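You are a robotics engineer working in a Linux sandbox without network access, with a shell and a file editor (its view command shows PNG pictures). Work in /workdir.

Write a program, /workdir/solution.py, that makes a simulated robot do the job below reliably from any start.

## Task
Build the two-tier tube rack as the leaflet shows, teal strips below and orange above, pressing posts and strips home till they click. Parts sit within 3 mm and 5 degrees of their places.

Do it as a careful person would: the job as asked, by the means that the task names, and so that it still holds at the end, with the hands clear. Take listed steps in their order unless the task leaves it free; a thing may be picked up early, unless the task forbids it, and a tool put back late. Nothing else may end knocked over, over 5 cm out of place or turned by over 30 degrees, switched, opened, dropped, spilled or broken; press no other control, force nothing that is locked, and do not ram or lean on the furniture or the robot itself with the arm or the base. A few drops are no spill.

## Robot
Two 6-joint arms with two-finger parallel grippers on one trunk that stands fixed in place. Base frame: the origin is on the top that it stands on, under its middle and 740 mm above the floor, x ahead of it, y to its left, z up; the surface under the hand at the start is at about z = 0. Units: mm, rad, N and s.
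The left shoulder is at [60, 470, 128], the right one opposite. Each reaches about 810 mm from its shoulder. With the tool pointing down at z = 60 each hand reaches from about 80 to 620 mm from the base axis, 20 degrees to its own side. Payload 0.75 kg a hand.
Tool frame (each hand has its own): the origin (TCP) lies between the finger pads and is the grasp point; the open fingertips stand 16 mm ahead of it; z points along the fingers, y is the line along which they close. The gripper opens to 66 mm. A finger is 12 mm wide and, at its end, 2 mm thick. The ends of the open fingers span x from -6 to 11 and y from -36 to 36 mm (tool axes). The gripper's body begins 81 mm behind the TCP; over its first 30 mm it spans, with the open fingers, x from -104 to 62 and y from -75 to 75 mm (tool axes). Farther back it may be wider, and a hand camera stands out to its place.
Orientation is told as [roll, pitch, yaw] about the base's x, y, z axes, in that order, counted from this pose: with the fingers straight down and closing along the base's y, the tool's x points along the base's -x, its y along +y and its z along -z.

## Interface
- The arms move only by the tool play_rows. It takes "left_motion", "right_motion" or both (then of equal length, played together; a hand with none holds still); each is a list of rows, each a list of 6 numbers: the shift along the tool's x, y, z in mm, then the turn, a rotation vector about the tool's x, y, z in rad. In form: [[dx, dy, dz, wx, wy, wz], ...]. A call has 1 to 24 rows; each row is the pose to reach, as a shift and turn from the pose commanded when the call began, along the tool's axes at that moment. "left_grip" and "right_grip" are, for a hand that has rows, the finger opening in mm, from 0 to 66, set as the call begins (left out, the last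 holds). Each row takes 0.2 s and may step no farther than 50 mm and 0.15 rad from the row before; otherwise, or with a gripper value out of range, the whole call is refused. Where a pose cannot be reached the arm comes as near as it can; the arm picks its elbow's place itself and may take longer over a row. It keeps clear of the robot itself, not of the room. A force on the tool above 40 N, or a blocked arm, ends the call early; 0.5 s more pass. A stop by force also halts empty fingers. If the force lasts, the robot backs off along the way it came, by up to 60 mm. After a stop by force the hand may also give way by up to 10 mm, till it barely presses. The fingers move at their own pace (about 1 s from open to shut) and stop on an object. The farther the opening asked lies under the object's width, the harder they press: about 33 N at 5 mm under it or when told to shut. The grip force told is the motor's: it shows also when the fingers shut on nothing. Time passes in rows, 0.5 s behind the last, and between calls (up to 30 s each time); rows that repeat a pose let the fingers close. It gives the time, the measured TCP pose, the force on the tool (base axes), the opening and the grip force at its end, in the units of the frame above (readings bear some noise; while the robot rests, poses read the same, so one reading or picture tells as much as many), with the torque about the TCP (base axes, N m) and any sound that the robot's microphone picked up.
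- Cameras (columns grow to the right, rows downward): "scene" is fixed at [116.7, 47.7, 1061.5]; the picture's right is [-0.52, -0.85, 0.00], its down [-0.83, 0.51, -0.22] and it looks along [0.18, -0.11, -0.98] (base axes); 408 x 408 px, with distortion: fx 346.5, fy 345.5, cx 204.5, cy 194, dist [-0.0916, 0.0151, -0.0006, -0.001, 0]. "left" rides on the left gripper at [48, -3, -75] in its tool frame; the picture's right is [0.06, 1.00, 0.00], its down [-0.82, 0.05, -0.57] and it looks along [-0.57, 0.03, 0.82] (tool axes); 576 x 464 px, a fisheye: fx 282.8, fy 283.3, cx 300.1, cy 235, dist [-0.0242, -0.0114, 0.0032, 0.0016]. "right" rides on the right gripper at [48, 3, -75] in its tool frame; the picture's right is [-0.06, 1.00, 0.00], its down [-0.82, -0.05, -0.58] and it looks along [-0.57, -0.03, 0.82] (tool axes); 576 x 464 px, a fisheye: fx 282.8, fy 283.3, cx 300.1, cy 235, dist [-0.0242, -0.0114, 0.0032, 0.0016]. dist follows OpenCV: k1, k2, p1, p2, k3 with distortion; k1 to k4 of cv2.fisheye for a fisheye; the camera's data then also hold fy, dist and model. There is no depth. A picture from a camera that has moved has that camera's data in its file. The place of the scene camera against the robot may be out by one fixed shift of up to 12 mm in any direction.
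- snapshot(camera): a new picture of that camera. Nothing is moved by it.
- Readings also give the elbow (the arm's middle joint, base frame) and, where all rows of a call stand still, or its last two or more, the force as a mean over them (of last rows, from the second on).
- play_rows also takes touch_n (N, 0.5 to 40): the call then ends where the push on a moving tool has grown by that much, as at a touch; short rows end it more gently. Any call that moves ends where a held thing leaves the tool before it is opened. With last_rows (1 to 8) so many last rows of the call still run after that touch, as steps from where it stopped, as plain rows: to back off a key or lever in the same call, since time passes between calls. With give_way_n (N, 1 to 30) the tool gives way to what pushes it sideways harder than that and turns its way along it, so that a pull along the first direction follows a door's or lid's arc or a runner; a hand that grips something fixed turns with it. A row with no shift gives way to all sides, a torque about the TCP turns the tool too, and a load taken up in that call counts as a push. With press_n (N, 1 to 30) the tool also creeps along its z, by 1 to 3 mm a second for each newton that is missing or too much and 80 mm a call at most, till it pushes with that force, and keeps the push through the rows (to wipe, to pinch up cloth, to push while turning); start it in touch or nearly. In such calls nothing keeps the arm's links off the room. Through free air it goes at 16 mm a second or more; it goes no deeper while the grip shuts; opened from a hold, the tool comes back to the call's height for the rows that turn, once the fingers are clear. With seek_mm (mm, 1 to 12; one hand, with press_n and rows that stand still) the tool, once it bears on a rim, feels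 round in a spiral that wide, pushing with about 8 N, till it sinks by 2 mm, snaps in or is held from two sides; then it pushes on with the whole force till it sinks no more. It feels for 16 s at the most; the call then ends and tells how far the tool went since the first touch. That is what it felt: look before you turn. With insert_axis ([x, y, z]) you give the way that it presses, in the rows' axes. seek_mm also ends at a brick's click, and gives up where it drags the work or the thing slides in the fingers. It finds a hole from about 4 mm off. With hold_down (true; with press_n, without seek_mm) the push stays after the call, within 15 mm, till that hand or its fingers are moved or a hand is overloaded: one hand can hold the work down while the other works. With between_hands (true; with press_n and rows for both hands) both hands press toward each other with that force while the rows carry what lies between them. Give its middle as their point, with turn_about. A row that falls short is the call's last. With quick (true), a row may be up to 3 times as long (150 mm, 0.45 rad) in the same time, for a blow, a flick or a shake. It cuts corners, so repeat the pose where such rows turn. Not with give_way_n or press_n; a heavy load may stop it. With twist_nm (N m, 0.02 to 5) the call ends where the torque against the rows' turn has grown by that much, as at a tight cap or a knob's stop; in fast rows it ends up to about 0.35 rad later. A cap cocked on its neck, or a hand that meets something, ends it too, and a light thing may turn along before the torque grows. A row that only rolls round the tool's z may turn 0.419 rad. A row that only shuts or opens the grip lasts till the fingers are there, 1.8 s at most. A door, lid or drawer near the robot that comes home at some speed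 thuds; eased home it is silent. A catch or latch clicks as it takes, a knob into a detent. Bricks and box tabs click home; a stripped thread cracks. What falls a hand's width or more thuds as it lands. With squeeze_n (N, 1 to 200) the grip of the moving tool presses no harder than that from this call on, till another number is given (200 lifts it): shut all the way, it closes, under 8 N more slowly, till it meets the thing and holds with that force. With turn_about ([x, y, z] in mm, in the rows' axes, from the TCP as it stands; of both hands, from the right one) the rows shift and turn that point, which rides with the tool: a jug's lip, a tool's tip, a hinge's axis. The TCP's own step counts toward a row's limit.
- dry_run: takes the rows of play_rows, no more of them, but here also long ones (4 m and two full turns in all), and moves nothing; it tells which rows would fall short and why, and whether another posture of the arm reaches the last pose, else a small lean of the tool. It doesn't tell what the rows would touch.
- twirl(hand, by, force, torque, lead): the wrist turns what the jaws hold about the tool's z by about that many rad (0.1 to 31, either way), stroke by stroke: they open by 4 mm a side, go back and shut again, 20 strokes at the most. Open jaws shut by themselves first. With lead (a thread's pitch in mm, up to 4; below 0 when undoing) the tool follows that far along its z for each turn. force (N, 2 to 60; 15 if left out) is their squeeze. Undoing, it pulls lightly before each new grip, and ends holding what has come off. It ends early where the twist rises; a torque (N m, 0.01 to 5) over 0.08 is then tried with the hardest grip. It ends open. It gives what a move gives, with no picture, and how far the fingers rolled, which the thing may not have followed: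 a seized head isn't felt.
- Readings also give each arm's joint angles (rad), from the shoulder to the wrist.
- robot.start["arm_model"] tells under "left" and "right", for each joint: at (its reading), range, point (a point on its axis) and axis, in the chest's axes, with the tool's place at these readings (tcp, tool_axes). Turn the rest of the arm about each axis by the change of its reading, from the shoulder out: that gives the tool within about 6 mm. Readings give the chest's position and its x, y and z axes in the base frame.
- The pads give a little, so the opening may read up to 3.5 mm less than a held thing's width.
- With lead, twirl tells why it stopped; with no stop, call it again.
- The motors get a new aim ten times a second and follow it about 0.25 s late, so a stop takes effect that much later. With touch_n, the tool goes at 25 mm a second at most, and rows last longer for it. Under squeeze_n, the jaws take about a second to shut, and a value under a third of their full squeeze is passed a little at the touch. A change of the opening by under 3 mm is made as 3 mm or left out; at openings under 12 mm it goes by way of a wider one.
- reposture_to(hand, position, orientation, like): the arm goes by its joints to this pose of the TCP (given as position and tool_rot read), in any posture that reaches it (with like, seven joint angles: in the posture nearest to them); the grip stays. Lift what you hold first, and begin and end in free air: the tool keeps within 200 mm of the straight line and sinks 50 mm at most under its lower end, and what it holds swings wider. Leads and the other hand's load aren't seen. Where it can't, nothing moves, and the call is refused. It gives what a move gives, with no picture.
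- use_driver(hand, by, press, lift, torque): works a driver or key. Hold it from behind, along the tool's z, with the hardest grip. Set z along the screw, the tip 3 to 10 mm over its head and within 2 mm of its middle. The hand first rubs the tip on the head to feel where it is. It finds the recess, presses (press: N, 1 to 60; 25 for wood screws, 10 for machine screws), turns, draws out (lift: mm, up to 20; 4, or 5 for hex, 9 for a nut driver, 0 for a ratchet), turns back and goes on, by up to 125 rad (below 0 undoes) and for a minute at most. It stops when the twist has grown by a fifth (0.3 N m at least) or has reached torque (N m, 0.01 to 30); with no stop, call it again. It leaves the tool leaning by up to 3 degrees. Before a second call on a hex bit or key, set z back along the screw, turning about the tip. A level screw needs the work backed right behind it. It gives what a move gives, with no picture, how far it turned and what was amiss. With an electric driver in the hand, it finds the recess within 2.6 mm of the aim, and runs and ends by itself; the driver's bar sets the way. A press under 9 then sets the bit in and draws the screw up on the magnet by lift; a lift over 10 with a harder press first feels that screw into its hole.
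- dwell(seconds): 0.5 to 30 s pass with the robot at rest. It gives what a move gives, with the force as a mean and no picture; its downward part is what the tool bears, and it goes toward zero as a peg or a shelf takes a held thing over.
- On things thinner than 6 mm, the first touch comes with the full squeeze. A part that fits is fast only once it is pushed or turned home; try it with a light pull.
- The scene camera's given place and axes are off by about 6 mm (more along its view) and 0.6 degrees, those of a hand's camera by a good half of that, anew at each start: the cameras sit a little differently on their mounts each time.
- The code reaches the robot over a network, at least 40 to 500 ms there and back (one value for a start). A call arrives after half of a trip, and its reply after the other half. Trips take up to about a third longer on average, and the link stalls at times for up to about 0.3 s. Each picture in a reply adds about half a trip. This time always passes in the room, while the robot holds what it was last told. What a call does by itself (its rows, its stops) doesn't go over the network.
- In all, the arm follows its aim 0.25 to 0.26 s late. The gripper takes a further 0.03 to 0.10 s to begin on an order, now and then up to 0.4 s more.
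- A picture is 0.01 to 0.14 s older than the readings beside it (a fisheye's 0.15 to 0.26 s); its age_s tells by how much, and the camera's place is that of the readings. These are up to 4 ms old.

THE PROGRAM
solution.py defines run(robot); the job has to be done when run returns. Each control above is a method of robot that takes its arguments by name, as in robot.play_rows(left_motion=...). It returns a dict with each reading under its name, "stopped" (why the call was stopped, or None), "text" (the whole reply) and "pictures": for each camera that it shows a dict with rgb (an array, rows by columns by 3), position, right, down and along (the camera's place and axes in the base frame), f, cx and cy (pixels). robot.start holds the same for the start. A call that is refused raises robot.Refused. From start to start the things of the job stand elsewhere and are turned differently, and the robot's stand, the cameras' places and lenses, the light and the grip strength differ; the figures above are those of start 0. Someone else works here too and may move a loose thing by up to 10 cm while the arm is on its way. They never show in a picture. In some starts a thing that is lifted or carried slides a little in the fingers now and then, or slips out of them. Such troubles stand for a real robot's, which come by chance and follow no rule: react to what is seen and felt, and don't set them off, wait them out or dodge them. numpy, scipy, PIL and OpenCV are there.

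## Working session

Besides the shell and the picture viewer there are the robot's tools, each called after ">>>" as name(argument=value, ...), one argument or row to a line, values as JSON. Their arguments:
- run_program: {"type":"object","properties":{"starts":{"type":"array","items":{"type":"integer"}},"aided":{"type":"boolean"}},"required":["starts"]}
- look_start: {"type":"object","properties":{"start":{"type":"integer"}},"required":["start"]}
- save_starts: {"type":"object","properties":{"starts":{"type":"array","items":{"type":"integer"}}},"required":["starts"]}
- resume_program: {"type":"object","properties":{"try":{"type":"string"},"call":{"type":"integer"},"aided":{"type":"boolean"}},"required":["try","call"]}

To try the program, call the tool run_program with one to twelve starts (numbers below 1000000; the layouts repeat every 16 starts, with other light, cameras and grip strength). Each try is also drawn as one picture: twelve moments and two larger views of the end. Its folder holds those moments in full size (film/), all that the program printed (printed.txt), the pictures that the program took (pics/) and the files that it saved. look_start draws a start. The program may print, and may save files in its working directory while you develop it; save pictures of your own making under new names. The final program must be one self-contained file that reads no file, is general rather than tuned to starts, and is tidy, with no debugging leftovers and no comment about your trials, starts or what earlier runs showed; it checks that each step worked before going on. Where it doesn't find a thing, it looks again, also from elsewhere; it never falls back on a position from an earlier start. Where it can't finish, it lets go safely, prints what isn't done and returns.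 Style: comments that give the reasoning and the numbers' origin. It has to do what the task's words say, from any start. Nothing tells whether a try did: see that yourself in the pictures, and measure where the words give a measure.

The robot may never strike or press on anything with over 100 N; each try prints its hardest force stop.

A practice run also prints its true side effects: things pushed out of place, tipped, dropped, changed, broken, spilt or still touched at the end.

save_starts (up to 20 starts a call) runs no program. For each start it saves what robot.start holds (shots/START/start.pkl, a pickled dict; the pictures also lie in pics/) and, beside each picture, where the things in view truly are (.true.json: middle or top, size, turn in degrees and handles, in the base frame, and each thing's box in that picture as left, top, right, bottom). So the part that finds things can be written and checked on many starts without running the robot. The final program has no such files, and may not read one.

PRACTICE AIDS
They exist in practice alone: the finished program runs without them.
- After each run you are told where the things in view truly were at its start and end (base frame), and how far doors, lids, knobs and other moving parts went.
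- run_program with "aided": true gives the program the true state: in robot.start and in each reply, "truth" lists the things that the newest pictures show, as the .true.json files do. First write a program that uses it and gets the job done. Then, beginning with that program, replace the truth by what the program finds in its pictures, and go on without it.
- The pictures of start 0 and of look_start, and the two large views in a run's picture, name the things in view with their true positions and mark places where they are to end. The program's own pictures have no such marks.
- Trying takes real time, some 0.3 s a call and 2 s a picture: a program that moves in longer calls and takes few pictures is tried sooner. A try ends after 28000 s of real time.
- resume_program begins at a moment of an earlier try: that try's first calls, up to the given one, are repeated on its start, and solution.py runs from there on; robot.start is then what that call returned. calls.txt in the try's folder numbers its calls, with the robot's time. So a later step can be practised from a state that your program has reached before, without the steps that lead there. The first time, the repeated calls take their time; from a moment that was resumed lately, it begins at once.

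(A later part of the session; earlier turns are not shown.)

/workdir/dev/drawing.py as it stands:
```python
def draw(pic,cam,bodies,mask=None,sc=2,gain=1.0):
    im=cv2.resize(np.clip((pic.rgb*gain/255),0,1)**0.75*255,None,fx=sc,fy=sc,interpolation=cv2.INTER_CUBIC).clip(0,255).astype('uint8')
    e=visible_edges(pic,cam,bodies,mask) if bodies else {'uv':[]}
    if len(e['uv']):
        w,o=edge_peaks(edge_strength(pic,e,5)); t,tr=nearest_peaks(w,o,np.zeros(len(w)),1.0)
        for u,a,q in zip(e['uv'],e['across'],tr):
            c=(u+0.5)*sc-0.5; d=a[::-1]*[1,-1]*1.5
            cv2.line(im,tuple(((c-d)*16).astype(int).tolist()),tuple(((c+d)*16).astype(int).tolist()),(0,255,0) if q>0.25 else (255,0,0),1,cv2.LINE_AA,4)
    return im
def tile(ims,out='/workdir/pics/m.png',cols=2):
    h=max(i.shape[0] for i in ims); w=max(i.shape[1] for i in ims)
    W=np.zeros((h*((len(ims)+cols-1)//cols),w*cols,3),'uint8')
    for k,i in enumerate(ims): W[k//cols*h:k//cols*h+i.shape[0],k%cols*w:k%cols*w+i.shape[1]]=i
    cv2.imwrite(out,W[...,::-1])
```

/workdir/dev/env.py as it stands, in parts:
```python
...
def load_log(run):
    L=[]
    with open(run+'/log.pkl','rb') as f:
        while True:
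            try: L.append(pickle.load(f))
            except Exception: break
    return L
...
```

```bash
cd /workdir; cat dev/trace.py dev/build.py dev/x2.py dev/env.py dev/lay.py dev/mont.py
```

```text
# ---- development only: record all calls, keep checkpoints, draw the fits
import pickle as _pickle, os as _os, time as _time
class _Recorder:
    def __init__(s,robot):
        s._r=robot; s._f=open('log.pkl','wb'); s.Refused=robot.Refused; s.start=robot.start; s.n=0; s._save('start',{},robot.start)
    def _save(s,name,kw,r):
        r=dict(r)
        if r.get('pictures'): r['pictures']={k:dict(v,rgb=cv2.imencode('.png',np.asarray(v['rgb']))[1]) for k,v in r['pictures'].items()}
        _pickle.dump((name,kw,r),s._f); s._f.flush()
    def __getattr__(s,name):
        def call(**kw):
            r=getattr(s._r,name)(**kw); s.n+=1; s._save(name,kw,r)
            if r.get('stopped') or 'out of reach' in r.get('text',''): say('  #STOP',r.get('stopped'),[l for l in r['text'].split('\n') if 'reach' in l or 'stop' in l])
            return r
        return call
_dbg=open('debug.txt','w',buffering=1)
_rec=None
def say(*words):
    with np.printoptions(precision=1, suppress=True, linewidth=250, legacy='1.25'):
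        print(_rec.n,*words,file=_dbg)
class _P(_pickle.Pickler):
    def persistent_id(s,o):
        if o is _rec: return 'robot'
        if isinstance(o,type) and globals().get(o.__name__) is o: return o.__name__
class _U(_pickle.Unpickler):
    def persistent_load(s,n): return _rec if n=='robot' else globals()[n]
def _checkpoint(job,number):
    say('checkpoint',number,'cpu',round(_time.process_time()))
    with open(f'state{number}.pkl','wb') as f: _P(f,2).dump((job,_rec.n))
    if number==_LAST: raise StopIteration
Job.checkpoint=_checkpoint
_align=align
def align(picture,camera,camera_cov,bodies,mask=None,searches=2):
    cam,cov=_align(picture,camera,camera_cov,bodies,mask,searches)
    if _rec.n>58 and searches==3:
        im=cv2.resize(np.clip(picture.rgb/255,0,1)**0.75*255,None,fx=1.5,fy=1.5,interpolation=cv2.INTER_CUBIC).clip(0,255).astype('uint8')
        e=visible_edges(picture,cam,bodies,mask)
        if len(e['uv']):
            w,o=edge_peaks(edge_strength(picture,e,5)); t,tr=nearest_peaks(w,o,np.zeros(len(w)),1.0)
            for u,a,q in zip(e['uv'],e['across'],tr):
                c=(u+0.5)*1.5-0.5; d=a[::-1]*[1,-1]*1.5
                cv2.line(im,tuple(((c-d)*16).astype(int).tolist()),tuple(((c+d)*16).astype(int).tolist()),(0,255,0) if q>0.25 else (255,0,0),1,cv2.LINE_AA,4)
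        cv2.imwrite(f'fit{_rec.n:04d}.jpg',im[...,::-1])
    return cam,cov
_run=run
def run(robot):
    global _rec
    cv2.setNumThreads(1)
    _rec=_Recorder(robot)
    try:
        if _RESUME and not robot.start.get('clock')==0:
            job,_rec.n=_U(open(f'/workdir/runs/{_RESUME[0]}/state{_RESUME[1]}.pkl','rb')).load()
            job.build(_RESUME[1])
        else: _run(_rec)
    except StopIteration: pass
    say('end cpu',round(_time.process_time()))
import sys,glob,argparse
# python3 dev/build.py [--final] [--last STEP] [--resume RUN STEP] [extra files] -> solution.py
a=argparse.ArgumentParser(); a.add_argument('extra',nargs='*'); a.add_argument('--last',type=int,default=99); a.add_argument('--resume',nargs=2); a.add_argument('--final',action='store_true'); a=a.parse_args()
s=''.join(open(p).read() for p in sorted(glob.glob('/workdir/src/*.py'))+a.extra)
if not a.final:
    s+=open('/workdir/dev/trace.py').read()+f"_LAST={a.last}\n_RESUME={(a.resume[0],int(a.resume[1])) if a.resume else None}\n"
open('/workdir/solution.py','w').write(s); compile(s,'solution.py','exec')

def run(robot):
    cal=Calibration(); a=Arm(robot,'right',cal); l=Arm(robot,'left',cal); a.take_command(); l.take_command()
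    l.swing(l.joints(pose((215,430,330),rot_z(-0.25)@DOWN)))
    T=pose((380,-40,110),rot_z(0.3)@rot_y(-0.35)@DOWN); a.swing(a.joints(shifted(T,80*Z)),grip=0); a.line(T)
    q0=a.joints(T); up=a.joints(shifted(T,10*Z)); d=np.sign(q0-up); d[0]=1
    c=q0-a.play[:,0]+d*a.play[:,1]
    def show(name,Q):
        Q=np.array(Q); P=np.array([tool_at(a.shoulder,q)[:3,3] for q in Q])
        say(name,'mean',(Q.mean(0)-q0)*1e3,'sd',Q.std(0)*1e3,'pos sd',P.std(0)); say('   ',((Q-q0)*1e3)[:,:3].T.round().astype(int).tolist())
    back=c-d*(2*a.FRICTION+np.maximum(abs(q0-up),0.008))
    for name,rows in (('1 row',[back,back,c]),('ramp',[back,back]+list(np.linspace(back,c,5)[1:])),('ramp+hold',[back,back]+list(np.linspace(back,c,5)[1:])+[c]*3)):
        Q=[];Q2=[]
        for i in range(8):
            a.send(rows); Q.append(a.q)
            if i>4: a.send([c]*2); Q2.append(a.q-Q[-1])
        show(name,Q); say('   creep',np.array(Q2)*1e3)
    m=q0-a.play[:,0]
    for name,amp in (('dither',np.linspace(1.5,0.5,10)),('dither slow',np.repeat(np.linspace(1.4,0.6,8),2))):
        Q=[]
        for i in range(8):
            sg=(-1)**(np.arange(len(amp))//(2 if 'slow' in name else 1))
            a.send([m+a.FRICTION*x*s*d for x,s in zip(amp,sg)]+[m]); Q.append(a.q)
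        show(name,Q)
    # small steps in one direction
    a.send([back,back]+list(np.linspace(back,c,5)[1:])); Q=[]
    for i in range(12): a.send([c+d*0.001*(i+1)]); Q.append((a.q-q0)*d*1e3)
    say('steps of 1',np.array(Q).T)
    Q=[]
    for i in range(20): a.send([c+d*(0.012-0.002*(i+1))]); Q.append((a.q-q0)*d*1e3)
    say('steps back of 2',np.array(Q).T)
    # stiffness: plain downward commands on the plate and the table
    for xy,az,tilt in (((400,-10),-0.5,0.5),((400,-10),0.9,0.6),((400,-10),2.2,0.5)):
        T=pose((*xy,70),rot_z(az)@rot_y(-tilt)@DOWN)
        if slack(a.joints(T))<-0.1: say('skip'); continue
        a.line(shifted(a.true_pose(),60*Z)); a.swing(a.joints(shifted(T,40*Z))); a.line(T)
        for z in range(60,-40,-8):
            a.line(shifted(T,(z-70)*Z),free=False,pace=4)
            tip=apply(a.true_pose(),[3,0,16]); J=jacobian(a.shoulder,a.q,tip)[:3]
            say(z,tip,'lag',(a.q-a.command)*1e3,'lever z',J[2],a.force)
            if a.force[2]>28 or a.reply['stopped']: break
import glob,pickle,sys,json,time
for _f in sorted(glob.glob('/workdir/src/*.py')): exec(compile(open(_f).read(),_f,'exec'))
np.set_printoptions(precision=2,suppress=True,linewidth=170)
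exec(open('/workdir/dev/drawing.py').read())
def load_log(run):
    L=[]
    with open(run+'/log.pkl','rb') as f:
        while True:
            try: L.append(pickle.load(f))
            except Exception: break
    return L
def unpack(p):
    p=dict(p); p['rgb']=cv2.imdecode(p['rgb'],1); return p
exec(open('/workdir/dev/env.py').read())
def truth_of(n):
    T={}
    for f in glob.glob(f'/workdir/shots/{n}/**/*.true.json',recursive=True):
        d=json.load(open(f)); d=d if isinstance(d,list) else d.get('things',d)
        for t in d: T[t['name'],tuple(t['centre'])]=t
    return list(T.values())
if __name__=='__main__':
  for n in range(16):
    T=truth_of(n); b=[t for t in T if 'base' in t['name']][0]
    if n==0: print(b,[t for t in T if 'tube' in t['name']][0])
    R=pose((*b['centre'][:2],0),rot_z(np.radians(b['yaw'])))
    S=apply(R,[(a*105,c*87,0) for a in (1,-1) for c in (1,-1)])
    rails=apply(R,[(105,0,0),(-105,0,0)])
    d=lambda P,s: np.sort(np.linalg.norm((P-shoulder_of(s))[:,:2],axis=1)).astype(int)
    print(n,b['centre'][:2],round(b['yaw']),'sock R',d(S,'right'),'L',d(S,'left'),'rail R',d(rails,'right'),'L',d(rails,'left'),'loose rails',[np.array(t['centre'][:2]).astype(int).tolist() for t in T if 'rail' in t['name']])
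import sys
from PIL import Image, ImageDraw
def mont(files,out,scale=1.5,cols=2,crop=None):
    ims=[Image.open(f).convert('RGB') for f in files]
    if crop: ims=[i.crop(crop) for i in ims]
    w=int(max(i.width for i in ims)*scale);h=int(max(i.height for i in ims)*scale)
    W=Image.new('RGB',(w*cols,h*((len(ims)+cols-1)//cols)))
    for k,i in enumerate(ims):
        j=i.resize((int(i.width*scale),int(i.height*scale)),Image.LANCZOS)
        ImageDraw.Draw(j).text((3,3),files[k].split('/')[-1],fill=(255,255,0))
        W.paste(j,((k%cols)*w,(k//cols)*h))
    W.save(out)
if __name__=='__main__':
    import argparse
    a=argparse.ArgumentParser(); a.add_argument('files',nargs='+'); a.add_argument('-o',default='/workdir/pics/m.png'); a.add_argument('-s',type=float,default=1.5); a.add_argument('-c',type=int,default=2); a.add_argument('--crop',type=int,nargs=4)
    a=a.parse_args(); mont(a.files,a.o,a.s,a.c,a.crop)
```

```bash
cd /workdir; cat runs/011_start0/debug.txt | sed -n 1,400p | awk '$1>=185' | cut -c1-200 | head -150
```

```text
185     tube [110.    0.1   4.2] [-110.    -0.5    2.6] [-9.1 12.6 -0.2]
189     rack 346 0.58 [-0.2  0.5  0.8] []
189 checkpoint 1 cpu 29
189 teal strip [0.1, 3.8] left [154.2   5.7  -0.4] grasp [ 0.  0. -1.] [ 3.3  0.  24.7]
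192     refit 114 0.91 [-0.5  1.   0.8] [153.7   6.7   0.4] [-0.2  0. ]
194     refit 111 0.99 [ 0.2 -0.5  0.2] [154.    6.1   0.5] [-0.2  0. ]
199     at grasp [-0.3  1.4  0.1] [-2.1 10.6 -0.2]
201     closed 10.8 32.8 [ 0.1 -0.2  0.9]
204     rack 361 0.57 [-0.1 -0.2  1.5] [(82, 0.67, array([ 0.4,  0. ,  0.2, -0.4, -0.2,  0. ]))]
206     rack 61 0.52 [-0.1 -0.7 -0.6] [(81, 0.77, array([-0.4, -0.1,  0.7, -0.3,  0.4,  0.1]))]
212      over [ 0.8 -1.2 13.5] [ 0.6 -1.2 13.9] [ 3.7 -6.6 -2.9] 10.8 []
213     rack 59 0.71 [-0.9 -0.5 -0.2] [(81, 0.78, array([-0.3, -0.1,  0.5, -0.1,  0.1,  0.1]))]
219      over [-1.  -0.2 11.5] [-1.2 -0.2 11.5] [ 0.2  0.7 -5.7] 10.8 []
220      down [-0.4 -1.   9.9] [ 0.  -1.  10.3] [ 3.2 -6.3 12.1] 10.8 []
221     rack 56 0.77 [-1.1 -0.6 -0.2] [(82, 0.77, array([-0.1, -0.1,  0.4, -0.1, -0.3,  0.1]))]
222      press 6 [-0.5 -0.2  9.9] [-0.1 -0.2 10.2] [-1.6  4.9 -1.8] 10.8 []
223      press 12 [-0.7  1.3  6. ] [-0.4  1.3  5.9] [ 2.4 -5.4  4.5] 10.8 []
224      press 18 [-1.   1.2  2.9] [-0.8  1.2  2.7] [  5.5 -11.   14.3] 10.8 []
225      press 24 [-0.8  0.8  1.9] [-0.8  0.8  2. ] [ 4.6 -9.1 20.2] 10.8 []
226      press 30 [-0.3  0.9  1.9] [-0.4  0.9  2. ] [-4.3  5.9 20.5] 10.8 []
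227     rack 59 0.66 [-0.7 -0.6  0. ] [(81, 0.72, array([ 0. , -0. ,  0.6,  0.2, -0.2,  0.1]))]
228      eased [-0.4  1.1  2.1] [-0.5  1.1  1.7] [-1.   3.6  2.6] 10.8 []
232     rack 349 0.7 [ 0.1 -1.  -0.2] []
232 teal strip [9.8] right [ 375.5 -498.3   -0.4] grasp [-0.3  0.  -0.9] [26.6  0.  24.3]
235     refit 114 0.99 [ 0.5 -0.9  0.6] [ 376.  -499.2    0.2] [-0.6  0.2]
237     refit 114 0.99 [-0.3  0.3  0.1] [ 375.7 -498.9    0.3] [-0.4  0.3]
238   #STOP stopped in row 3 (right hand): the force on the tool passed its limit at 40 N (the readings are from after the stop); the commanded pose is now the measured one ['stops so far: 1, the hard
240   #STOP stopped in row 2 (right hand): the force on the tool passed its limit at 46 N (the readings are from after the stop); the commanded pose is now the measured one ['stops so far: 2, the hard
241   #STOP stopped in row 4 (right hand): the force on the tool passed its limit at 42 N (the readings are from after the stop); the commanded pose is now the measured one ['stops so far: 3, the hard
244     at grasp [-1.3 -0.   0.2] [ 2.  1. -3.]
246     closed 10.8 32.6 [-0.7 -1.   0.8]
250     rack 448 0.57 [ 0.2 -1.1  1.1] [(83, 0.76, array([-0.7, -0.1,  0.2,  0.9, -0.3, -0.1]))]
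252     rack 207 0.64 [-0.6  0.5  1.2] [(83, 0.73, array([-0. ,  0.1,  0.1,  0.3,  0.2,  0. ]))]
258      over [ 0.9 -0.4 15.8] [ 0.9 -0.4 15.8] [-14.2 -11.2  -2.3] 10.8 []
259     rack 180 0.55 [-0.2 -0.4 -1. ] [(83, 0.8, array([-0. ,  0.3, -0.1,  0.4, -0.1, -0.3]))]
265      over [ 0.   0.8 13.9] [ 0.2  0.8 14. ] [-0.1  1.  -2.3] 10.8 []
266      down [2.5 1.5 8.9] [2.3 1.5 9.6] [12.3 10.4  3.9] 10.8 []
267     rack 175 0.55 [0.3 0.1 0.1] [(83, 0.88, array([0. , 0. , 0.1, 0.5, 0.1, 0. ]))]
268      press 6 [ 6.1 -4.   9.9] [ 5.3 -4.   8.6] [6.2 4.6 8.5] 10.8 []
269      press 12 [ 7.6 -7.6 10.9] [ 5.1 -7.8  5.4] [ 7.9 10.6 13.8] 10.9 []
270      press 18 [  8.9 -11.3  12. ] [  4.6 -12.2   0.9] [ 1.3  7.5 16.3] 10.9 []
271      press 24 [  9.2 -15.5  13.8] [  3.1 -17.5  -3.6] [-6.7  1.3 18.7] 10.9 []
272      press 30 [  7.1 -21.5  15.8] [ -1.2 -25.5  -8.4] [-9.7 -2.3 23. ] 10.9 []
273     rack 63 0.59 [ 0.8  0.3 -0.5] [(70, 0.11, array([-0.1,  0.1,  0.4, -0.2,  0. , -0.1]))]
274      eased [  5.9 -23.   16.1] [ -2.8 -27.2  -8.9] [-7.4 -7.8 -1.7] 10.8 []
278     rack 375 0.36 [0.2 1.9 3.3] []
278 checkpoint 2 cpu 31
278 post [0.0, 0.0, 0.0, 0.0] right [ 267.2 -415.5   70.1] grasp [ 0.9  0.  -0.4] [-50.1   0.    5.9]
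280     refit 32 0.94 [-0.1 -0.3  8.5] [ 267.1 -415.8   78.6] [57.3 -1.3]
282     refit 32 0.62 [0.5 0.2 0.6] [ 267.6 -415.6   79.2] [57.3 -1.4]
286     at grasp [-0.6 -1.   0.1] [ 3.6 -0.1  2.4]
288     closed 11.2 33.1 [-0.5 -0.4 -0.3]
293     rack 487 0.61 [ 0.7 -0.2  0.4] [(17, 0.41, array([-0.7,  0.2,  0.1,  0. ,  0.2, -0.2]))]
295     rack 308 0.71 [0.2 0.6 0.7] [(17, 0.29, array([-0.9,  0.1,  0.1,  0. ,  0.1, -0.1]))]
301      over [ 2.4  0.2 20.3] [-2.1 -5.  13.1] 11.2 []
302     rack 308 0.71 [ 0.1 -1.   0. ] [(17, 0.24, array([-0.1,  0.1, -0.7,  0. ,  0.3,  0. ]))]
308      over [-0.3 -0.2 17.8] [-3.1 -2.8 15. ] 11.4 []
309      down [-0.5  1.   2.1] [ 0.6  2.  18.7] 11.2 []
310     rack 291 0.7 [ 0.5 -0.5  0.1] [(12, 0.0, array([ 0. , -0. , -0.1, -0. , -0.1,  0. ]))]
311      press 6 [-13.9   1.7  -3. ] [-0.1  3.  16.6] 11.2 []
312      press 12 [-58.6   3.3 -21. ] [-5.4  1.5 12.3] 11.2 []
313      press 18 [-111.7   -5.   -47.3] [0.3 0.6 3.8] 11.2 []
314      press 24 [-175.5  -11.   -65.9] [0.7 1.6 3.2] 11.2 []
315      press 30 [-247.3  -13.4  -73.2] [0.1 2.1 3.2] 11.2 []
316     rack 0 0.0 [0. 0. 0.] [(17, 0.06, array([ 0., -0.,  0.,  0., -0., -0.]))]
317      eased [-267.2  -16.   -73.7] [-2.  -0.5  7.2] 11.2 []
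321     rack 265 0.87 [ 0.3 -0.4  1.3] []
321 post [0.0, 0.0, 0.0] right [ 356.5 -412.5   71.3] grasp [-0.9  0.  -0.4] [52.7  0.  -0.2]
323     refit 25 0.88 [-2.3  0.1  5.3] [ 354.2 -412.4   76.6] [57.3 -1.2]
325     refit 32 0.62 [1.9 0.1 1.3] [ 356.1 -412.3   77.9] [57.3 -1.1]
329     at grasp [-0.8 -0.5 -0.3] [-8.7 -1.8 -0.8]
331     closed 11.2 33.6 [-0.7 -0.4 -0.6]
335     rack 358 0.52 [1.4 0.8 0.8] [(17, 0.53, array([ 0.7,  0. ,  0.4, -0. , -0.4,  0.1]))]
337     rack 315 0.48 [0.1 0.2 0.1] [(17, 0.53, array([-1. ,  0.1,  0.3,  0. , -0.1, -0. ]))]
343      over [-10.5   4.3   8.1] [-4.1 -5.5 -4. ] 11.2 []
344     rack 322 0.46 [ 1.9 -0.6  0.1] [(12, 0.08, array([-0.1, -0. ,  0.5,  0. ,  0.3,  0. ]))]
350      over [-1.1 -1.3 14.7] [-7.3 -9.  -2.9] 11.2 []
351      down [ 4.8 -1.3  6.9] [ 6.4  6.  11.5] 11.2 []
352     rack 299 0.45 [-0.1  0.6 -0.1] [(15, 0.6, array([-0.2, -0. ,  0.8,  0. ,  0.6,  0. ]))]
353      press 6 [ 1.6 -0.4  7.1] [4.3 3.1 9.8] 11.2 []
354      press 12 [-6.6  0.3  6.4] [ 1.1 -0.4 14.7] 11.4 []
355      press 18 [-26.    2.7  -0.8] [ 1.3 -0.5 17.6] 11.5 []
356      press 24 [-71.4   7.7 -22.7] [-4.5 -2.7 14.6] 11.8 []
357      press 30 [-130.9   12.8  -56. ] [1.8 1.4 3.8] 11.2 []
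358     rack 193 0.37 [-1.1 -2.2 -1.7] [(12, 0.17, array([ 0.1,  0.1,  0. ,  0. ,  0. , -0.1]))]
359      eased [-141.8    8.1  -69.3] [ 1.   0.8 -4.1] 11.2 []
363     rack 384 0.48 [ 0.1 -0.5  1.5] []
363 post [0.0, 0.0] right [ 313.7 -412.5   70.7] grasp [ 0.9  0.  -0.4] [-50.1   0.    5.9]
366     refit 32 0.31 [-7.6  1.7 -1. ] [ 306.1 -410.9   69.7] [57.3  0.2]
366 post [0.0, 0.0] right [ 313.7 -412.5   70.7] grasp [ 0.9  0.  -0.4] [-50.1   0.    5.9]
368     refit 32 0.19 [-1.8  5.5  0.3] [ 312.  -407.1   71. ] [57.3 -0.6]
368 post [0.0, 0.0] right [ 313.7 -412.5   70.7] grasp [ 0.9  0.  -0.4] [-50.1   0.    5.9]
370     refit 32 0.22 [ 4.1 -0.3 -3.4] [ 317.8 -412.8   67.4] [57.3  0.2]
370 post [0.0, 0.0] right [ 313.7 -412.5   70.7] grasp [ 0.9  0.  -0.4] [-50.1   0.    5.9]
372     refit 32 0.31 [-4.6  7.1  1.4] [ 309.2 -405.4   72.1] [57.3 -0.7]
372 checkpoint 3 cpu 34
372 end cpu 34
```

View /workdir/start0/pics/000_scene.png

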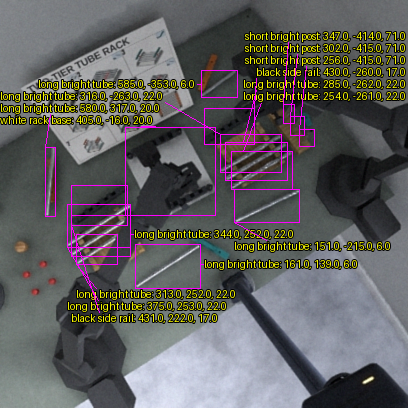

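```bash
cd /workdir; cut -c1-220 runs/012_start0/debug.txt | head -60
```

```text
16 1 row mean [-5.4 -1.6 -2.7  2.8 -1.2 -4.6] sd [0.9 6.7 8.2 2.4 4.2 1.9] pos sd [1.2 1.2 1.3]
16     [[-5, -6, -4, -6, -6, -4, -6, -6], [-3, -8, -13, -8, 2, 4, 6, 6], [4, 4, 9, 4, -12, -10, -11, -9]]
16    creep [[ 1.3  1.8  2.4 -1.4 -3.8  2. ]
 [ 1.4  0.7  3.8 -1.5 -3.8  2.2]
 [ 2.1  0.4  1.5 -2.9 -1.1  2.1]]
27 ramp mean [-1.1  0.7  0.9  0.3 -5.1 -0.1] sd [1.7 3.6 4.  3.  3.2 3.3] pos sd [0.6 0.6 1.3]
27     [[-3, -2, -2, -1, -1, -1, 3, 0], [2, -2, -5, 7, 3, -3, 2, 2], [-4, 6, 5, -5, -2, 2, 4, 1]]
27    creep [[ 0.  -0.   1.7  0.  -1.8 -0.3]
 [-0.   2.  -0.7  1.   2.9 -0. ]
 [-0.3  0.6 -0.5  0.9  0.4 -0.6]]
38 ramp+hold mean [-1.6  1.3 -2.1  0.2 -1.9 -0.4] sd [2.4 3.2 3.5 2.8 3.1 2.9] pos sd [0.9 0.4 1.2]
38     [[-1, -4, 1, 3, -3, -3, -4, -3], [0, 6, 6, 1, 0, 0, -5, 1], [-2, -9, -1, -1, 0, -5, 3, -2]]
38    creep [[ 0.4  0.4  0.6 -0.9  0.8  0.8]
 [ 0.1  1.   0.5 -0.1 -0.5  0.2]
 [ 0.2 -0.1  0.5 -0.1 -0.4  0.3]]
46 dither mean [-1.4  0.4 -5.   5.1 -1.8 -1.4] sd [0.8 1.  3.5 1.9 3.  3.5] pos sd [0.6 0.8 1.2]
46     [[-3, -1, -1, -1, -1, -1, -1, -1], [2, 1, 0, 0, 0, -1, -1, 2], [-4, -5, -2, 1, -4, -8, -10, -9]]
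54 dither slow mean [-0.3  0.8 -5.2  2.1 -2.4  0.1] sd [2.6 4.9 5.3 1.9 4.2 4.4] pos sd [1.3 1.  1.4]
54     [[4, 1, -6, 1, 1, -1, -1, -1], [0, -5, 6, -7, -4, 3, 5, 7], [-4, 3, -7, 2, -6, -7, -12, -12]]
67 steps of 1 [[-2.7 -1.2 -0.7  0.7  3.   7.8  7.8  8.2  8.4  8.   8.   8.1]
 [ 6.7  7.   6.9  7.5  7.6  7.5  7.5  7.5  8.6  8.8  8.6  8.8]
 [-2.8 -3.3 -2.3 -1.1  6.   6.1 10.5 11.9 13.4 14.5 15.1 15. ]
 [-2.1 -3.1 -2.9 -2.6  3.4  7.5  8.1  8.4  8.6  7.7  7.5  7.5]
 [ 6.4  6.7  7.   8.5 11.6 12.3 12.9 14.6 16.1 16.3 17.  17.1]
 [-1.2 -2.2 -1.5 -1.7  6.9 11.9 12.2 14.  14.4 13.6 12.7 12.8]]
87 steps back of 2 [[  8.2   8.3   8.4   8.5   8.2   8.2   8.3   6.5   6.    1.1   0.7  -2.9  -5.7  -6.   -7.4 -10.2 -10.7 -11.8 -14.7 -16.3]
 [  8.8   9.1   9.7   9.5   9.3   9.3   9.4  11.2  11.2  10.8  10.9  11.   10.9  10.5   8.8   7.3   5.7   5.3   1.9   0.7]
 [ 15.3  15.4  14.5  12.1  11.3  11.2   3.9  -1.7  -3.7  -3.1  -4.7 -14.2 -15.5 -16.1 -15.1 -16.8 -16.3 -17.6 -17.9 -21.7]
 [  7.6   6.7   6.4   4.5   3.4   2.4   1.4   0.8   0.   -9.4 -11.4 -13.4 -14.3 -14.3 -15.8 -16.4 -15.8 -18.7 -21.3 -23.1]
 [ 17.4  14.4   9.4   4.6   6.6   5.4   1.   -5.5  -8.   -5.1  -7.8 -16.7 -17.8 -17.8 -18.2 -16.3 -16.2 -22.8 -20.5 -26.6]
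 [ 13.   13.   10.9   7.2   5.5   5.5   3.3  -0.3  -1.7  -2.   -2.5  -8.5 -12.6 -12.9 -14.4 -15.  -13.9 -15.5 -19.3 -22.1]]
91 60 [403.  -14.   39.9] lag [-6.8 15.   6.6  6.4 -4.8 -8. ] lever z [   0.  -561.7 -292.4  -99.5   10.8   -0. ] [3.8 3.5 2.3]
92 52 [404.4 -10.2  37.9] lag [-6.6 15.4  3.   9.7  2.7 -9.9] lever z [   0.  -565.7 -295.2  -99.1    8.3    0. ] [-3.6 -5.8  1. ]
93 44 [403.6 -13.   27.1] lag [-6.3 11.4 -0.3  5.7 -2.1 -4.4] lever z [   0.  -562.8 -292.   -99.3   11.5    0. ] [0.4 1.  2.9]
94 36 [403.  -13.3  19.2] lag [ 2.2 16.  -9.9  8.5  8.4 -6.1] lever z [   0.  -562.3 -289.8  -98.6   13.4   -0. ] [-2.5 -2.3  3. ]
95 28 [403.1 -12.8  12.6] lag [  2.1  16.3 -15.5   9.9  12.6 -15.8] lever z [   0.  -562.7 -289.   -98.1   14.    -0. ] [0.3 0.5 3. ]
96 20 [402.9 -12.3   8.5] lag [  3.4  10.5 -17.1   9.   16.9 -18. ] lever z [   0.  -563.  -288.8  -98.2   14.1   -0. ] [-0.1  2.2  7.2]
97 12 [404.9 -11.2   9.1] lag [  4.4  -0.9 -21.5  -0.1  21.5 -15.8] lever z [   0.  -564.8 -290.9  -99.9   12.7    0. ] [-2.6 -1.2 12.3]
98 4 [405.3 -10.9   9.1] lag [  6.2 -20.   -9.5 -13.   18.6  -3.6] lever z [   0.  -565.1 -292.4 -100.9   11.6    0.1] [-1.1  2.7 19.4]
99 -4 [407.1  -8.9   9. ] lag [  7.  -33.6  -7.6 -19.7  14.7  -2.5] lever z [   0.  -567.6 -295.2 -101.9    9.4    0.1] [-4.9 -4.4 23.4]
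100 -12 [409.9  -3.8   9.2] lag [  7.1 -29.2 -22.1 -19.3  30.4  -6.3] lever z [   0.  -573.3 -298.8 -102.6    6.5    0.2] [-10.  -14.7  23.6]
101 -20 [410.5  -3.4   8.7] lag [  9.  -48.4 -29.  -27.5  25.3   0.7] lever z [   0.  -573.8 -300.3 -103.6    5.6    0.2] [-5.1 -5.4 29.8]
105 60 [404.9  -5.3  43.9] lag [-3.6 12.  -6.8 -6.5  9.3  1.5] lever z [   0.  -578.7 -384.3   -5.  -119.    -0. ] [1.7 1.4 3.6]
106 52 [404.1  -5.4  36.2] lag [-3.4  9.1 -2.2 -7.6  5.6 10.5] lever z [   0.  -578.1 -381.4   -4.5 -119.4    0. ] [-0.8  1.3  4. ]
107 44 [403.3  -6.4  27.5] lag [-3.4  7.2  3.7 -9.6  2.6  6.2] lever z [   0.  -576.8 -377.6   -4.4 -119.2    0. ] [2.1 1.  3.3]
108 36 [404.7  -4.   23.8] lag [-3.4  6.2 14.6  2.3 11.2 -8.7] lever z [   0.  -579.6 -377.4   -4.1 -120.1    0. ] [-6.5 -8.3  1.9]
109 28 [403.   -7.3   9.1] lag [-3.4 11.1  3.7 -4.8  4.7 -0.1] lever z [   0.  -575.9 -369.5   -4.5 -118.     0. ] [ 0.6 -1.2  3.4]
110 20 [404.7  -2.5   7.2] lag [-3.4  9.3 13.   7.4  5.3 -4.3] lever z [   0.  -580.8 -371.5   -3.3 -120.9    0. ] [-5.3 -8.3  2.6]
111 12 [405.2  -1.8   5.2] lag [ -2.7  -2.7  -6.1   7.3   0.5 -13.5] lever z [   0.  -581.7 -371.7   -3.6 -123.     0. ] [ 0.2 -0.8  9.6]
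112 4 [406.4  -0.2   5. ] lag [ -1.4 -16.2  -4.6  -4.7  -2.6   0.7] lever z [   0.  -583.7 -373.3   -4.3 -125.5    0. ] [-5.8 -9.7 13.7]
113 -4 [408.5   2.4   5. ] lag [  7.  -26.9  -4.8  -7.9  -6.4   5. ] lever z [   0.  -587.  -375.5   -4.1 -128.5    0. ] [-7.5 -9.1 17.9]
114 -12 [409.3   2.8   5. ] lag [  8.1 -41.3 -12.2 -12.6  -7.8  14.8] lever z [   0.  -587.8 -375.9   -4.8 -128.6    0. ] [ -8.1 -11.   24.8]
115 -20 [413.6   8.    5.3] lag [  6.4 -47.3 -16.  -16.3 -14.4  16. ] lever z [   0.  -594.5 -380.4   -4.3 -134.6    0. ] [ -8.6 -11.   26.6]
116 -28 [415.3  10.2   5.1] lag [  4.6 -58.2 -22.7   5.3 -13.2  -6.2] lever z [   0.  -597.3 -381.9   -3.4 -136.4    0. ] [-12.5 -17.4  31.7]
120 60 [396.4  -6.5  42.3] lag [ 8.2 11.  -0.1 -9.3  5.9  6.5] lever z [   0.  -564.  -307.3   97.8   -1.8    0. ] [-1.9 -1.3  2.4]
121 52 [397.4  -6.7  35.6] lag [ 6.5 10.3 -3.2 -8.9  7.8  5.4] lever z [   0.  -564.4 -306.5   97.6   -1.2   -0. ] [1.4 1.2 2.7]
122 44 [398.3  -6.2  27.2] lag [-3.6  9.9 -1.3 -9.1  1.  12.8] lever z [   0.  -565.3 -306.1   96.9   -1.1   -0. ] [0.7 1.  3. ]
123 36 [397.6  -7.   19.9] lag [-3.6  4.8  6.2 -8.8 -0.9 11.3] lever z [   0.  -564.3 -304.5   96.3    0.    -0. ] [1.3 0.9 3.2]
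124 28 [399.9  -4.   16.6] lag [-3.6  4.4 19.3 -6.   0.1  4.8] lever z [   0.  -568.  -306.7   96.6   -1.8   -0.1] [-8.2 -7.   1. ]
125 20 [398.6  -4.7  11.4] lag [-3.3 -4.6  0.4  0.7  1.6  1.4] lever z [   0.  -566.6 -305.2   96.4   -0.7   -0.1] [-2.3 -2.2  8.6]
```

```bash
cd /workdir; cut -c1-200 runs/011_start1/debug.txt | awk '$1>=188 && $1<=300' | grep -v rack | head -60; cat runs/011_start1/calls.txt | sed -n 205,212p | cut -c1-200
```

```text
188 checkpoint 1 cpu 31
188 teal strip [0.2, 0.1] right [ 472.6 -225.    -0.1] grasp [ 0.  0. -1.] [ 3.3  0.  24.7]
191     refit 114 0.96 [1.3 0.2 0.4] [ 473.9 -224.8    0.4] [-0.6 -1.2]
193     refit 107 0.97 [ 0.   0.  -0.2] [ 473.9 -224.8    0.1] [-0.6 -1.3]
195     at grasp [ 1.  -0.7 -0.3] [2.4 2.8 3.3]
197     closed 11.0 32.1 [ 0.7 -1.  -0.9]
208      over [-1.1  2.2 11.3] [-1.4  2.2 10.5] [1.9 0.8 2.8] 10.8 []
215      over [ 0.7 -0.  13.9] [ 0.9 -0.  13.8] [-2.1 -0.9 -4.8] 10.8 []
216      down [0.5 0.6 3.7] [0.5 0.6 3.6] [5.  5.9 9.3] 10.8 []
218      press 6 [1.  0.6 3.8] [1.  0.6 3.7] [3.7 4.1 5.8] 10.8 []
219      press 12 [1.  0.6 3.5] [0.7 0.6 3.2] [ 4.9  4.3 10. ] 10.8 []
220      press 18 [1.3 0.7 3.4] [1.  0.7 3.1] [ 6.2  7.2 16.4] 10.8 []
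221      press 24 [1.  0.1 2.5] [0.6 0.1 2.4] [ 5.6  6.8 21.1] 10.8 []
222      press 30 [1.1 0.5 2.4] [0.6 0.5 2.1] [ 3.4  3.9 25. ] 10.8 []
224      eased [0.9 0.4 2.6] [0.4 0.4 2.5] [6.3 6.  2. ] 11.0 []
228 teal strip [0.2] left [485.1 240.3  -0.3] grasp [ 0.  0. -1.] [ 3.3  0.  24.7]
231     refit 114 1.0 [1.2 0.  0.3] [486.3 240.4   0. ] [ 0.3 -0.6]
234     refit 107 0.92 [-1.3  0.1 -0. ] [485.  240.5  -0. ] [-0.  -0.7]
236     at grasp [ 0.1  1.2 -0.1] [2.1 0.7 2.8]
238     closed 18.7 32.5 [-0.3  1.4 -1.4]
249      over [ 0.3  0.1 12.1] [ 0.2  0.1 12.3] [-9.9  8.8 -1.3] 18.7 []
251      over [ 0.6 -0.4 12.9] [ 0.4 -0.4 12.6] [-8.9  8.1 -1.5] 18.7 []
252      down [-0.7 -4.7  9.8] [-0.6 -4.7 11.4] [ 5.1 -3.7 15.2] 18.7 []
254      press 6 [-1.2 -5.6 10. ] [-0.9 -5.5 11.9] [ 3.3 -4.6  4.2] 18.7 []
255      press 12 [-1.1 -5.5  9.7] [-0.8 -5.4 11.6] [ 3.8 -3.4  9.6] 18.7 []
256      press 18 [-0.9 -5.6  9.6] [-0.6 -5.6 11.7] [ 4.6 -5.  15.2] 18.7 []
257      press 24 [-0.9 -5.6  9.1] [-0.9 -5.6 11.4] [ 7.1 -7.1 20.4] 18.9 []
258      press 30 [-0.5 -5.4  6.8] [-0.4 -5.4  8.8] [ 1.8 -2.2 22.1] 18.9 []
260      eased [-0.5 -4.6  6.8] [-0.6 -4.5  8.7] [-3.   1.9 -0.7] 18.9 []
264 checkpoint 2 cpu 32
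264 post [0.0, 0.1, 0.0, 0.0] right [ 289.6 -499.8   70.9] grasp [ 0.9  0.  -0.4] [-50.1   0.    5.9]
267     refit 32 0.88 [-0.6  1.9  7.6] [ 289.  -497.9   78.5] [57.3  0.4]
269     refit 32 0.81 [1.3 0.1 0.1] [ 290.3 -497.8   78.6] [57.3  0.3]
272     at grasp [ 0.8 -0.   0.2] [0.8 0.5 3.1]
274     closed 11.2 31.9 [ 0.  -0.4 -0.5]
282      over [-0.2  0.  16.6] [1.8 0.2 3.1] 11.2 []
289      over [-1.   0.3 16.2] [ 4.4  1.3 -2.5] 11.2 []
290      down [1.8 0.2 3.3] [ 2.9 -0.1  4. ] 11.2 []
292      press 6 [-4.4 -0.9 -0.7] [-0.9  1.5  2.3] 11.2 []
293      press 12 [-9.7 -3.5 -1.3] [-2.5  2.   8.4] 11.2 []
294      press 18 [-17.5  -8.3  -4.6] [12.2 13.4 15.3] 11.7 []
295      press 24 [-31.2 -13.2 -12.7] [11.2 12.1 15.4] 11.7 []
296   #STOP stopped in row 3 (right hand): the held thing left the tool; the commanded pose is now the measured one ['stops so far: 2, the hardest at 41 N', 'stopped in row 3 (right hand): the held th
296      press 30 [-76.5  -6.4 -51.1] [-5.7 -4.1 -1.7] 0.0 []
298      eased [-77.6  -6.1 -52. ] [ 2.   0.8 -4.8] 0.0 []
205 289.2 s play_rows
206 290.1 s play_rows
207 291.0 s play_rows
208 291.9 s play_rows
209 292.0 s snapshot
210 292.9 s play_rows
211 293.7 s play_rows
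212 294.7 s play_rows
```

```bash
cd /workdir; cat dev/joints.py dev/t8.py; python3 - <<'E'
exec(open('/workdir/dev/env.py').read())
L=load_log('runs/012_start0')
print(L[30][2]['text'][:1500])
E
```

```text
exec(open('/workdir/dev/env.py').read())
def joint_log(run):
    """per call: side, commanded q (last row), measured q, torque from wrench, reply"""
    L=load_log(run); out={}
    class R: start=dict(L[0][2],pictures={k:unpack(v) for k,v in L[0][2]['pictures'].items()})
    cal=Calibration(); arms={s:Arm(R,s,cal) for s in SIGN}; C={}
    for i,(n,kw,r) in enumerate(L):
        if n=='reposture_to':
            s=kw['hand']; C[s]=pose(kw['position'],Rotation.from_euler('xyz',kw['orientation']).as_matrix()@DOWN)
        elif n=='play_rows':
            s=[s for s in SIGN if s+'_motion' in kw][0]; C[s]=nudged(C[s],np.array(kw[s+'_motion'][-1]))
        else: continue
        a=arms[s]; a.note(r)
        if r['stopped']: C[s]=tool_at(a.shoulder,a.q)
        J=jacobian(a.shoulder,a.q,tool_at(a.shoulder,a.q)[:3,3]); w=np.r_[r[s+'_ft_force'],1000*np.array(r[s+'_torque'])]
        out[i]=(s,joints_for(a.shoulder,C[s]),a.q.copy(),J.T@w,r,kw)
    return out
if __name__=='__main__':
    D=joint_log(sys.argv[1]); np.set_printoptions(precision=1)
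    for rng_ in sys.argv[2:]:
        a,b=map(int,rng_.split('-')); q0=None
        for i in range(a,b+1):
            if i in D:
                s,c,q,t,r,kw=D[i]; q0=q if q0 is None else q0
                print(i,'q',((q-q0)*1e3).round().astype(int),'lag',((q-c)*1e3).round().astype(int),'tau/K',(t/Arm.STIFFNESS*1e3).round().astype(int),'F',np.array(r[s+'_ft_force']))
        print(q0.round(2))
__name__='x'; exec(open('/workdir/dev/joints.py').read())
from scipy.optimize import minimize
def data(run):
    L=load_log(run); D=joint_log(run); out={s:[] for s in SIGN}; last={}
    for i,(s,c,q,t,r,kw) in D.items():
        rows=np.array(kw.get(s+'_motion',[[0]*6])); moving=int((np.abs(np.diff(np.r_[np.zeros((1,6)),rows],axis=0)).max(1)>1e-6).sum())
        if s in last:
            z=tool_at(shoulder_of(s),q)[2,3]
            out[s].append(dict(c=c,q=q,dq=q-last[s][1],dc=c-last[s][0],n=moving,z=z,F=r[s+'_ft_force'][2],i=i))
        last[s]=(c,q)
    return out
S=[v for run in ('010_start0','010_start1','011_start0','011_start1') for v in data('runs/'+run).values()]
# lag of joints that clearly moved in short free moves
for j in range(6):
    A=[];b=[];pairs=[]
    for seq in S:
        prev=None
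        for d in seq:
            ok=d['n']<=3 and abs(d['dq'][j])>0.002 and np.sign(d['dq'][j])==np.sign(d['dc'][j]) and d['z']>45 and d['F']<6 and d['n']>0
            if ok:
                q=d['q']; g1=np.sin(q[1]); g2=np.sin(q[1]+q[2])
                A.append([1,np.sign(d['dq'][j]),g1,g2,np.sign(d['dq'][j])*g1]); b.append(q[j]-d['c'][j])
                if prev is not None: pairs.append((len(b)-2,len(b)-1,d['n']))
            prev=d if ok else None
    A=np.array(A);b=np.array(b)*1e3; x=np.linalg.lstsq(A,b,rcond=None)[0]; r=b-A@x; P=np.array(pairs); P1=P[P[:,2]==1]
    print(j,len(b),x.round(1),'sd',r.std().round(1),'corr1',np.corrcoef(r[P1[:,0]],r[P1[:,1]])[0,1].round(2),len(P1))
clock: 45.2
left_position: [210.6, 430.3, 330.6]
left_tool_rot: [-0.002, -0.002, -0.242]
left_ft_force: [1.0, -0.7, 0.5]
left_mean force: [0.85, -0.96, 0.5]
left_torque: [0.03, -0.04, 0.08]
left_grip_width: 66.0
left_grip_force: 0.0
left_joint angles: [0.255, -0.597, 0.0, 1.754, 0.002, 1.983, 0.012]
left_elbow: [-55.1, 500.0, 410.0]
right_position: [379.8, -39.8, 107.7]
right_tool_rot: [-0.005, -0.349, 0.302]
right_ft_force: [-3.0, -5.2, 0.1]
right_mean force: [-0.69, -2.69, 2.12]
right_torque: [0.04, -0.05, 0.11]
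right_grip_width: 0.0
right_grip_force: 24.1
right_joint angles: [1.016, 0.482, 0.0, 1.328, -0.26, 1.082, 0.808]
right_elbow: [161.1, -307.0, 366.0]
right joints allow a turn about the tool's z of: [2.094, -3.84]
chest position: [0.2, -0.1, 127.9]
chest axes: [[1.0, 0.0, 0.0], [0.0, 1.0, 0.0], [0.0, 0.0, 1.0]]
```

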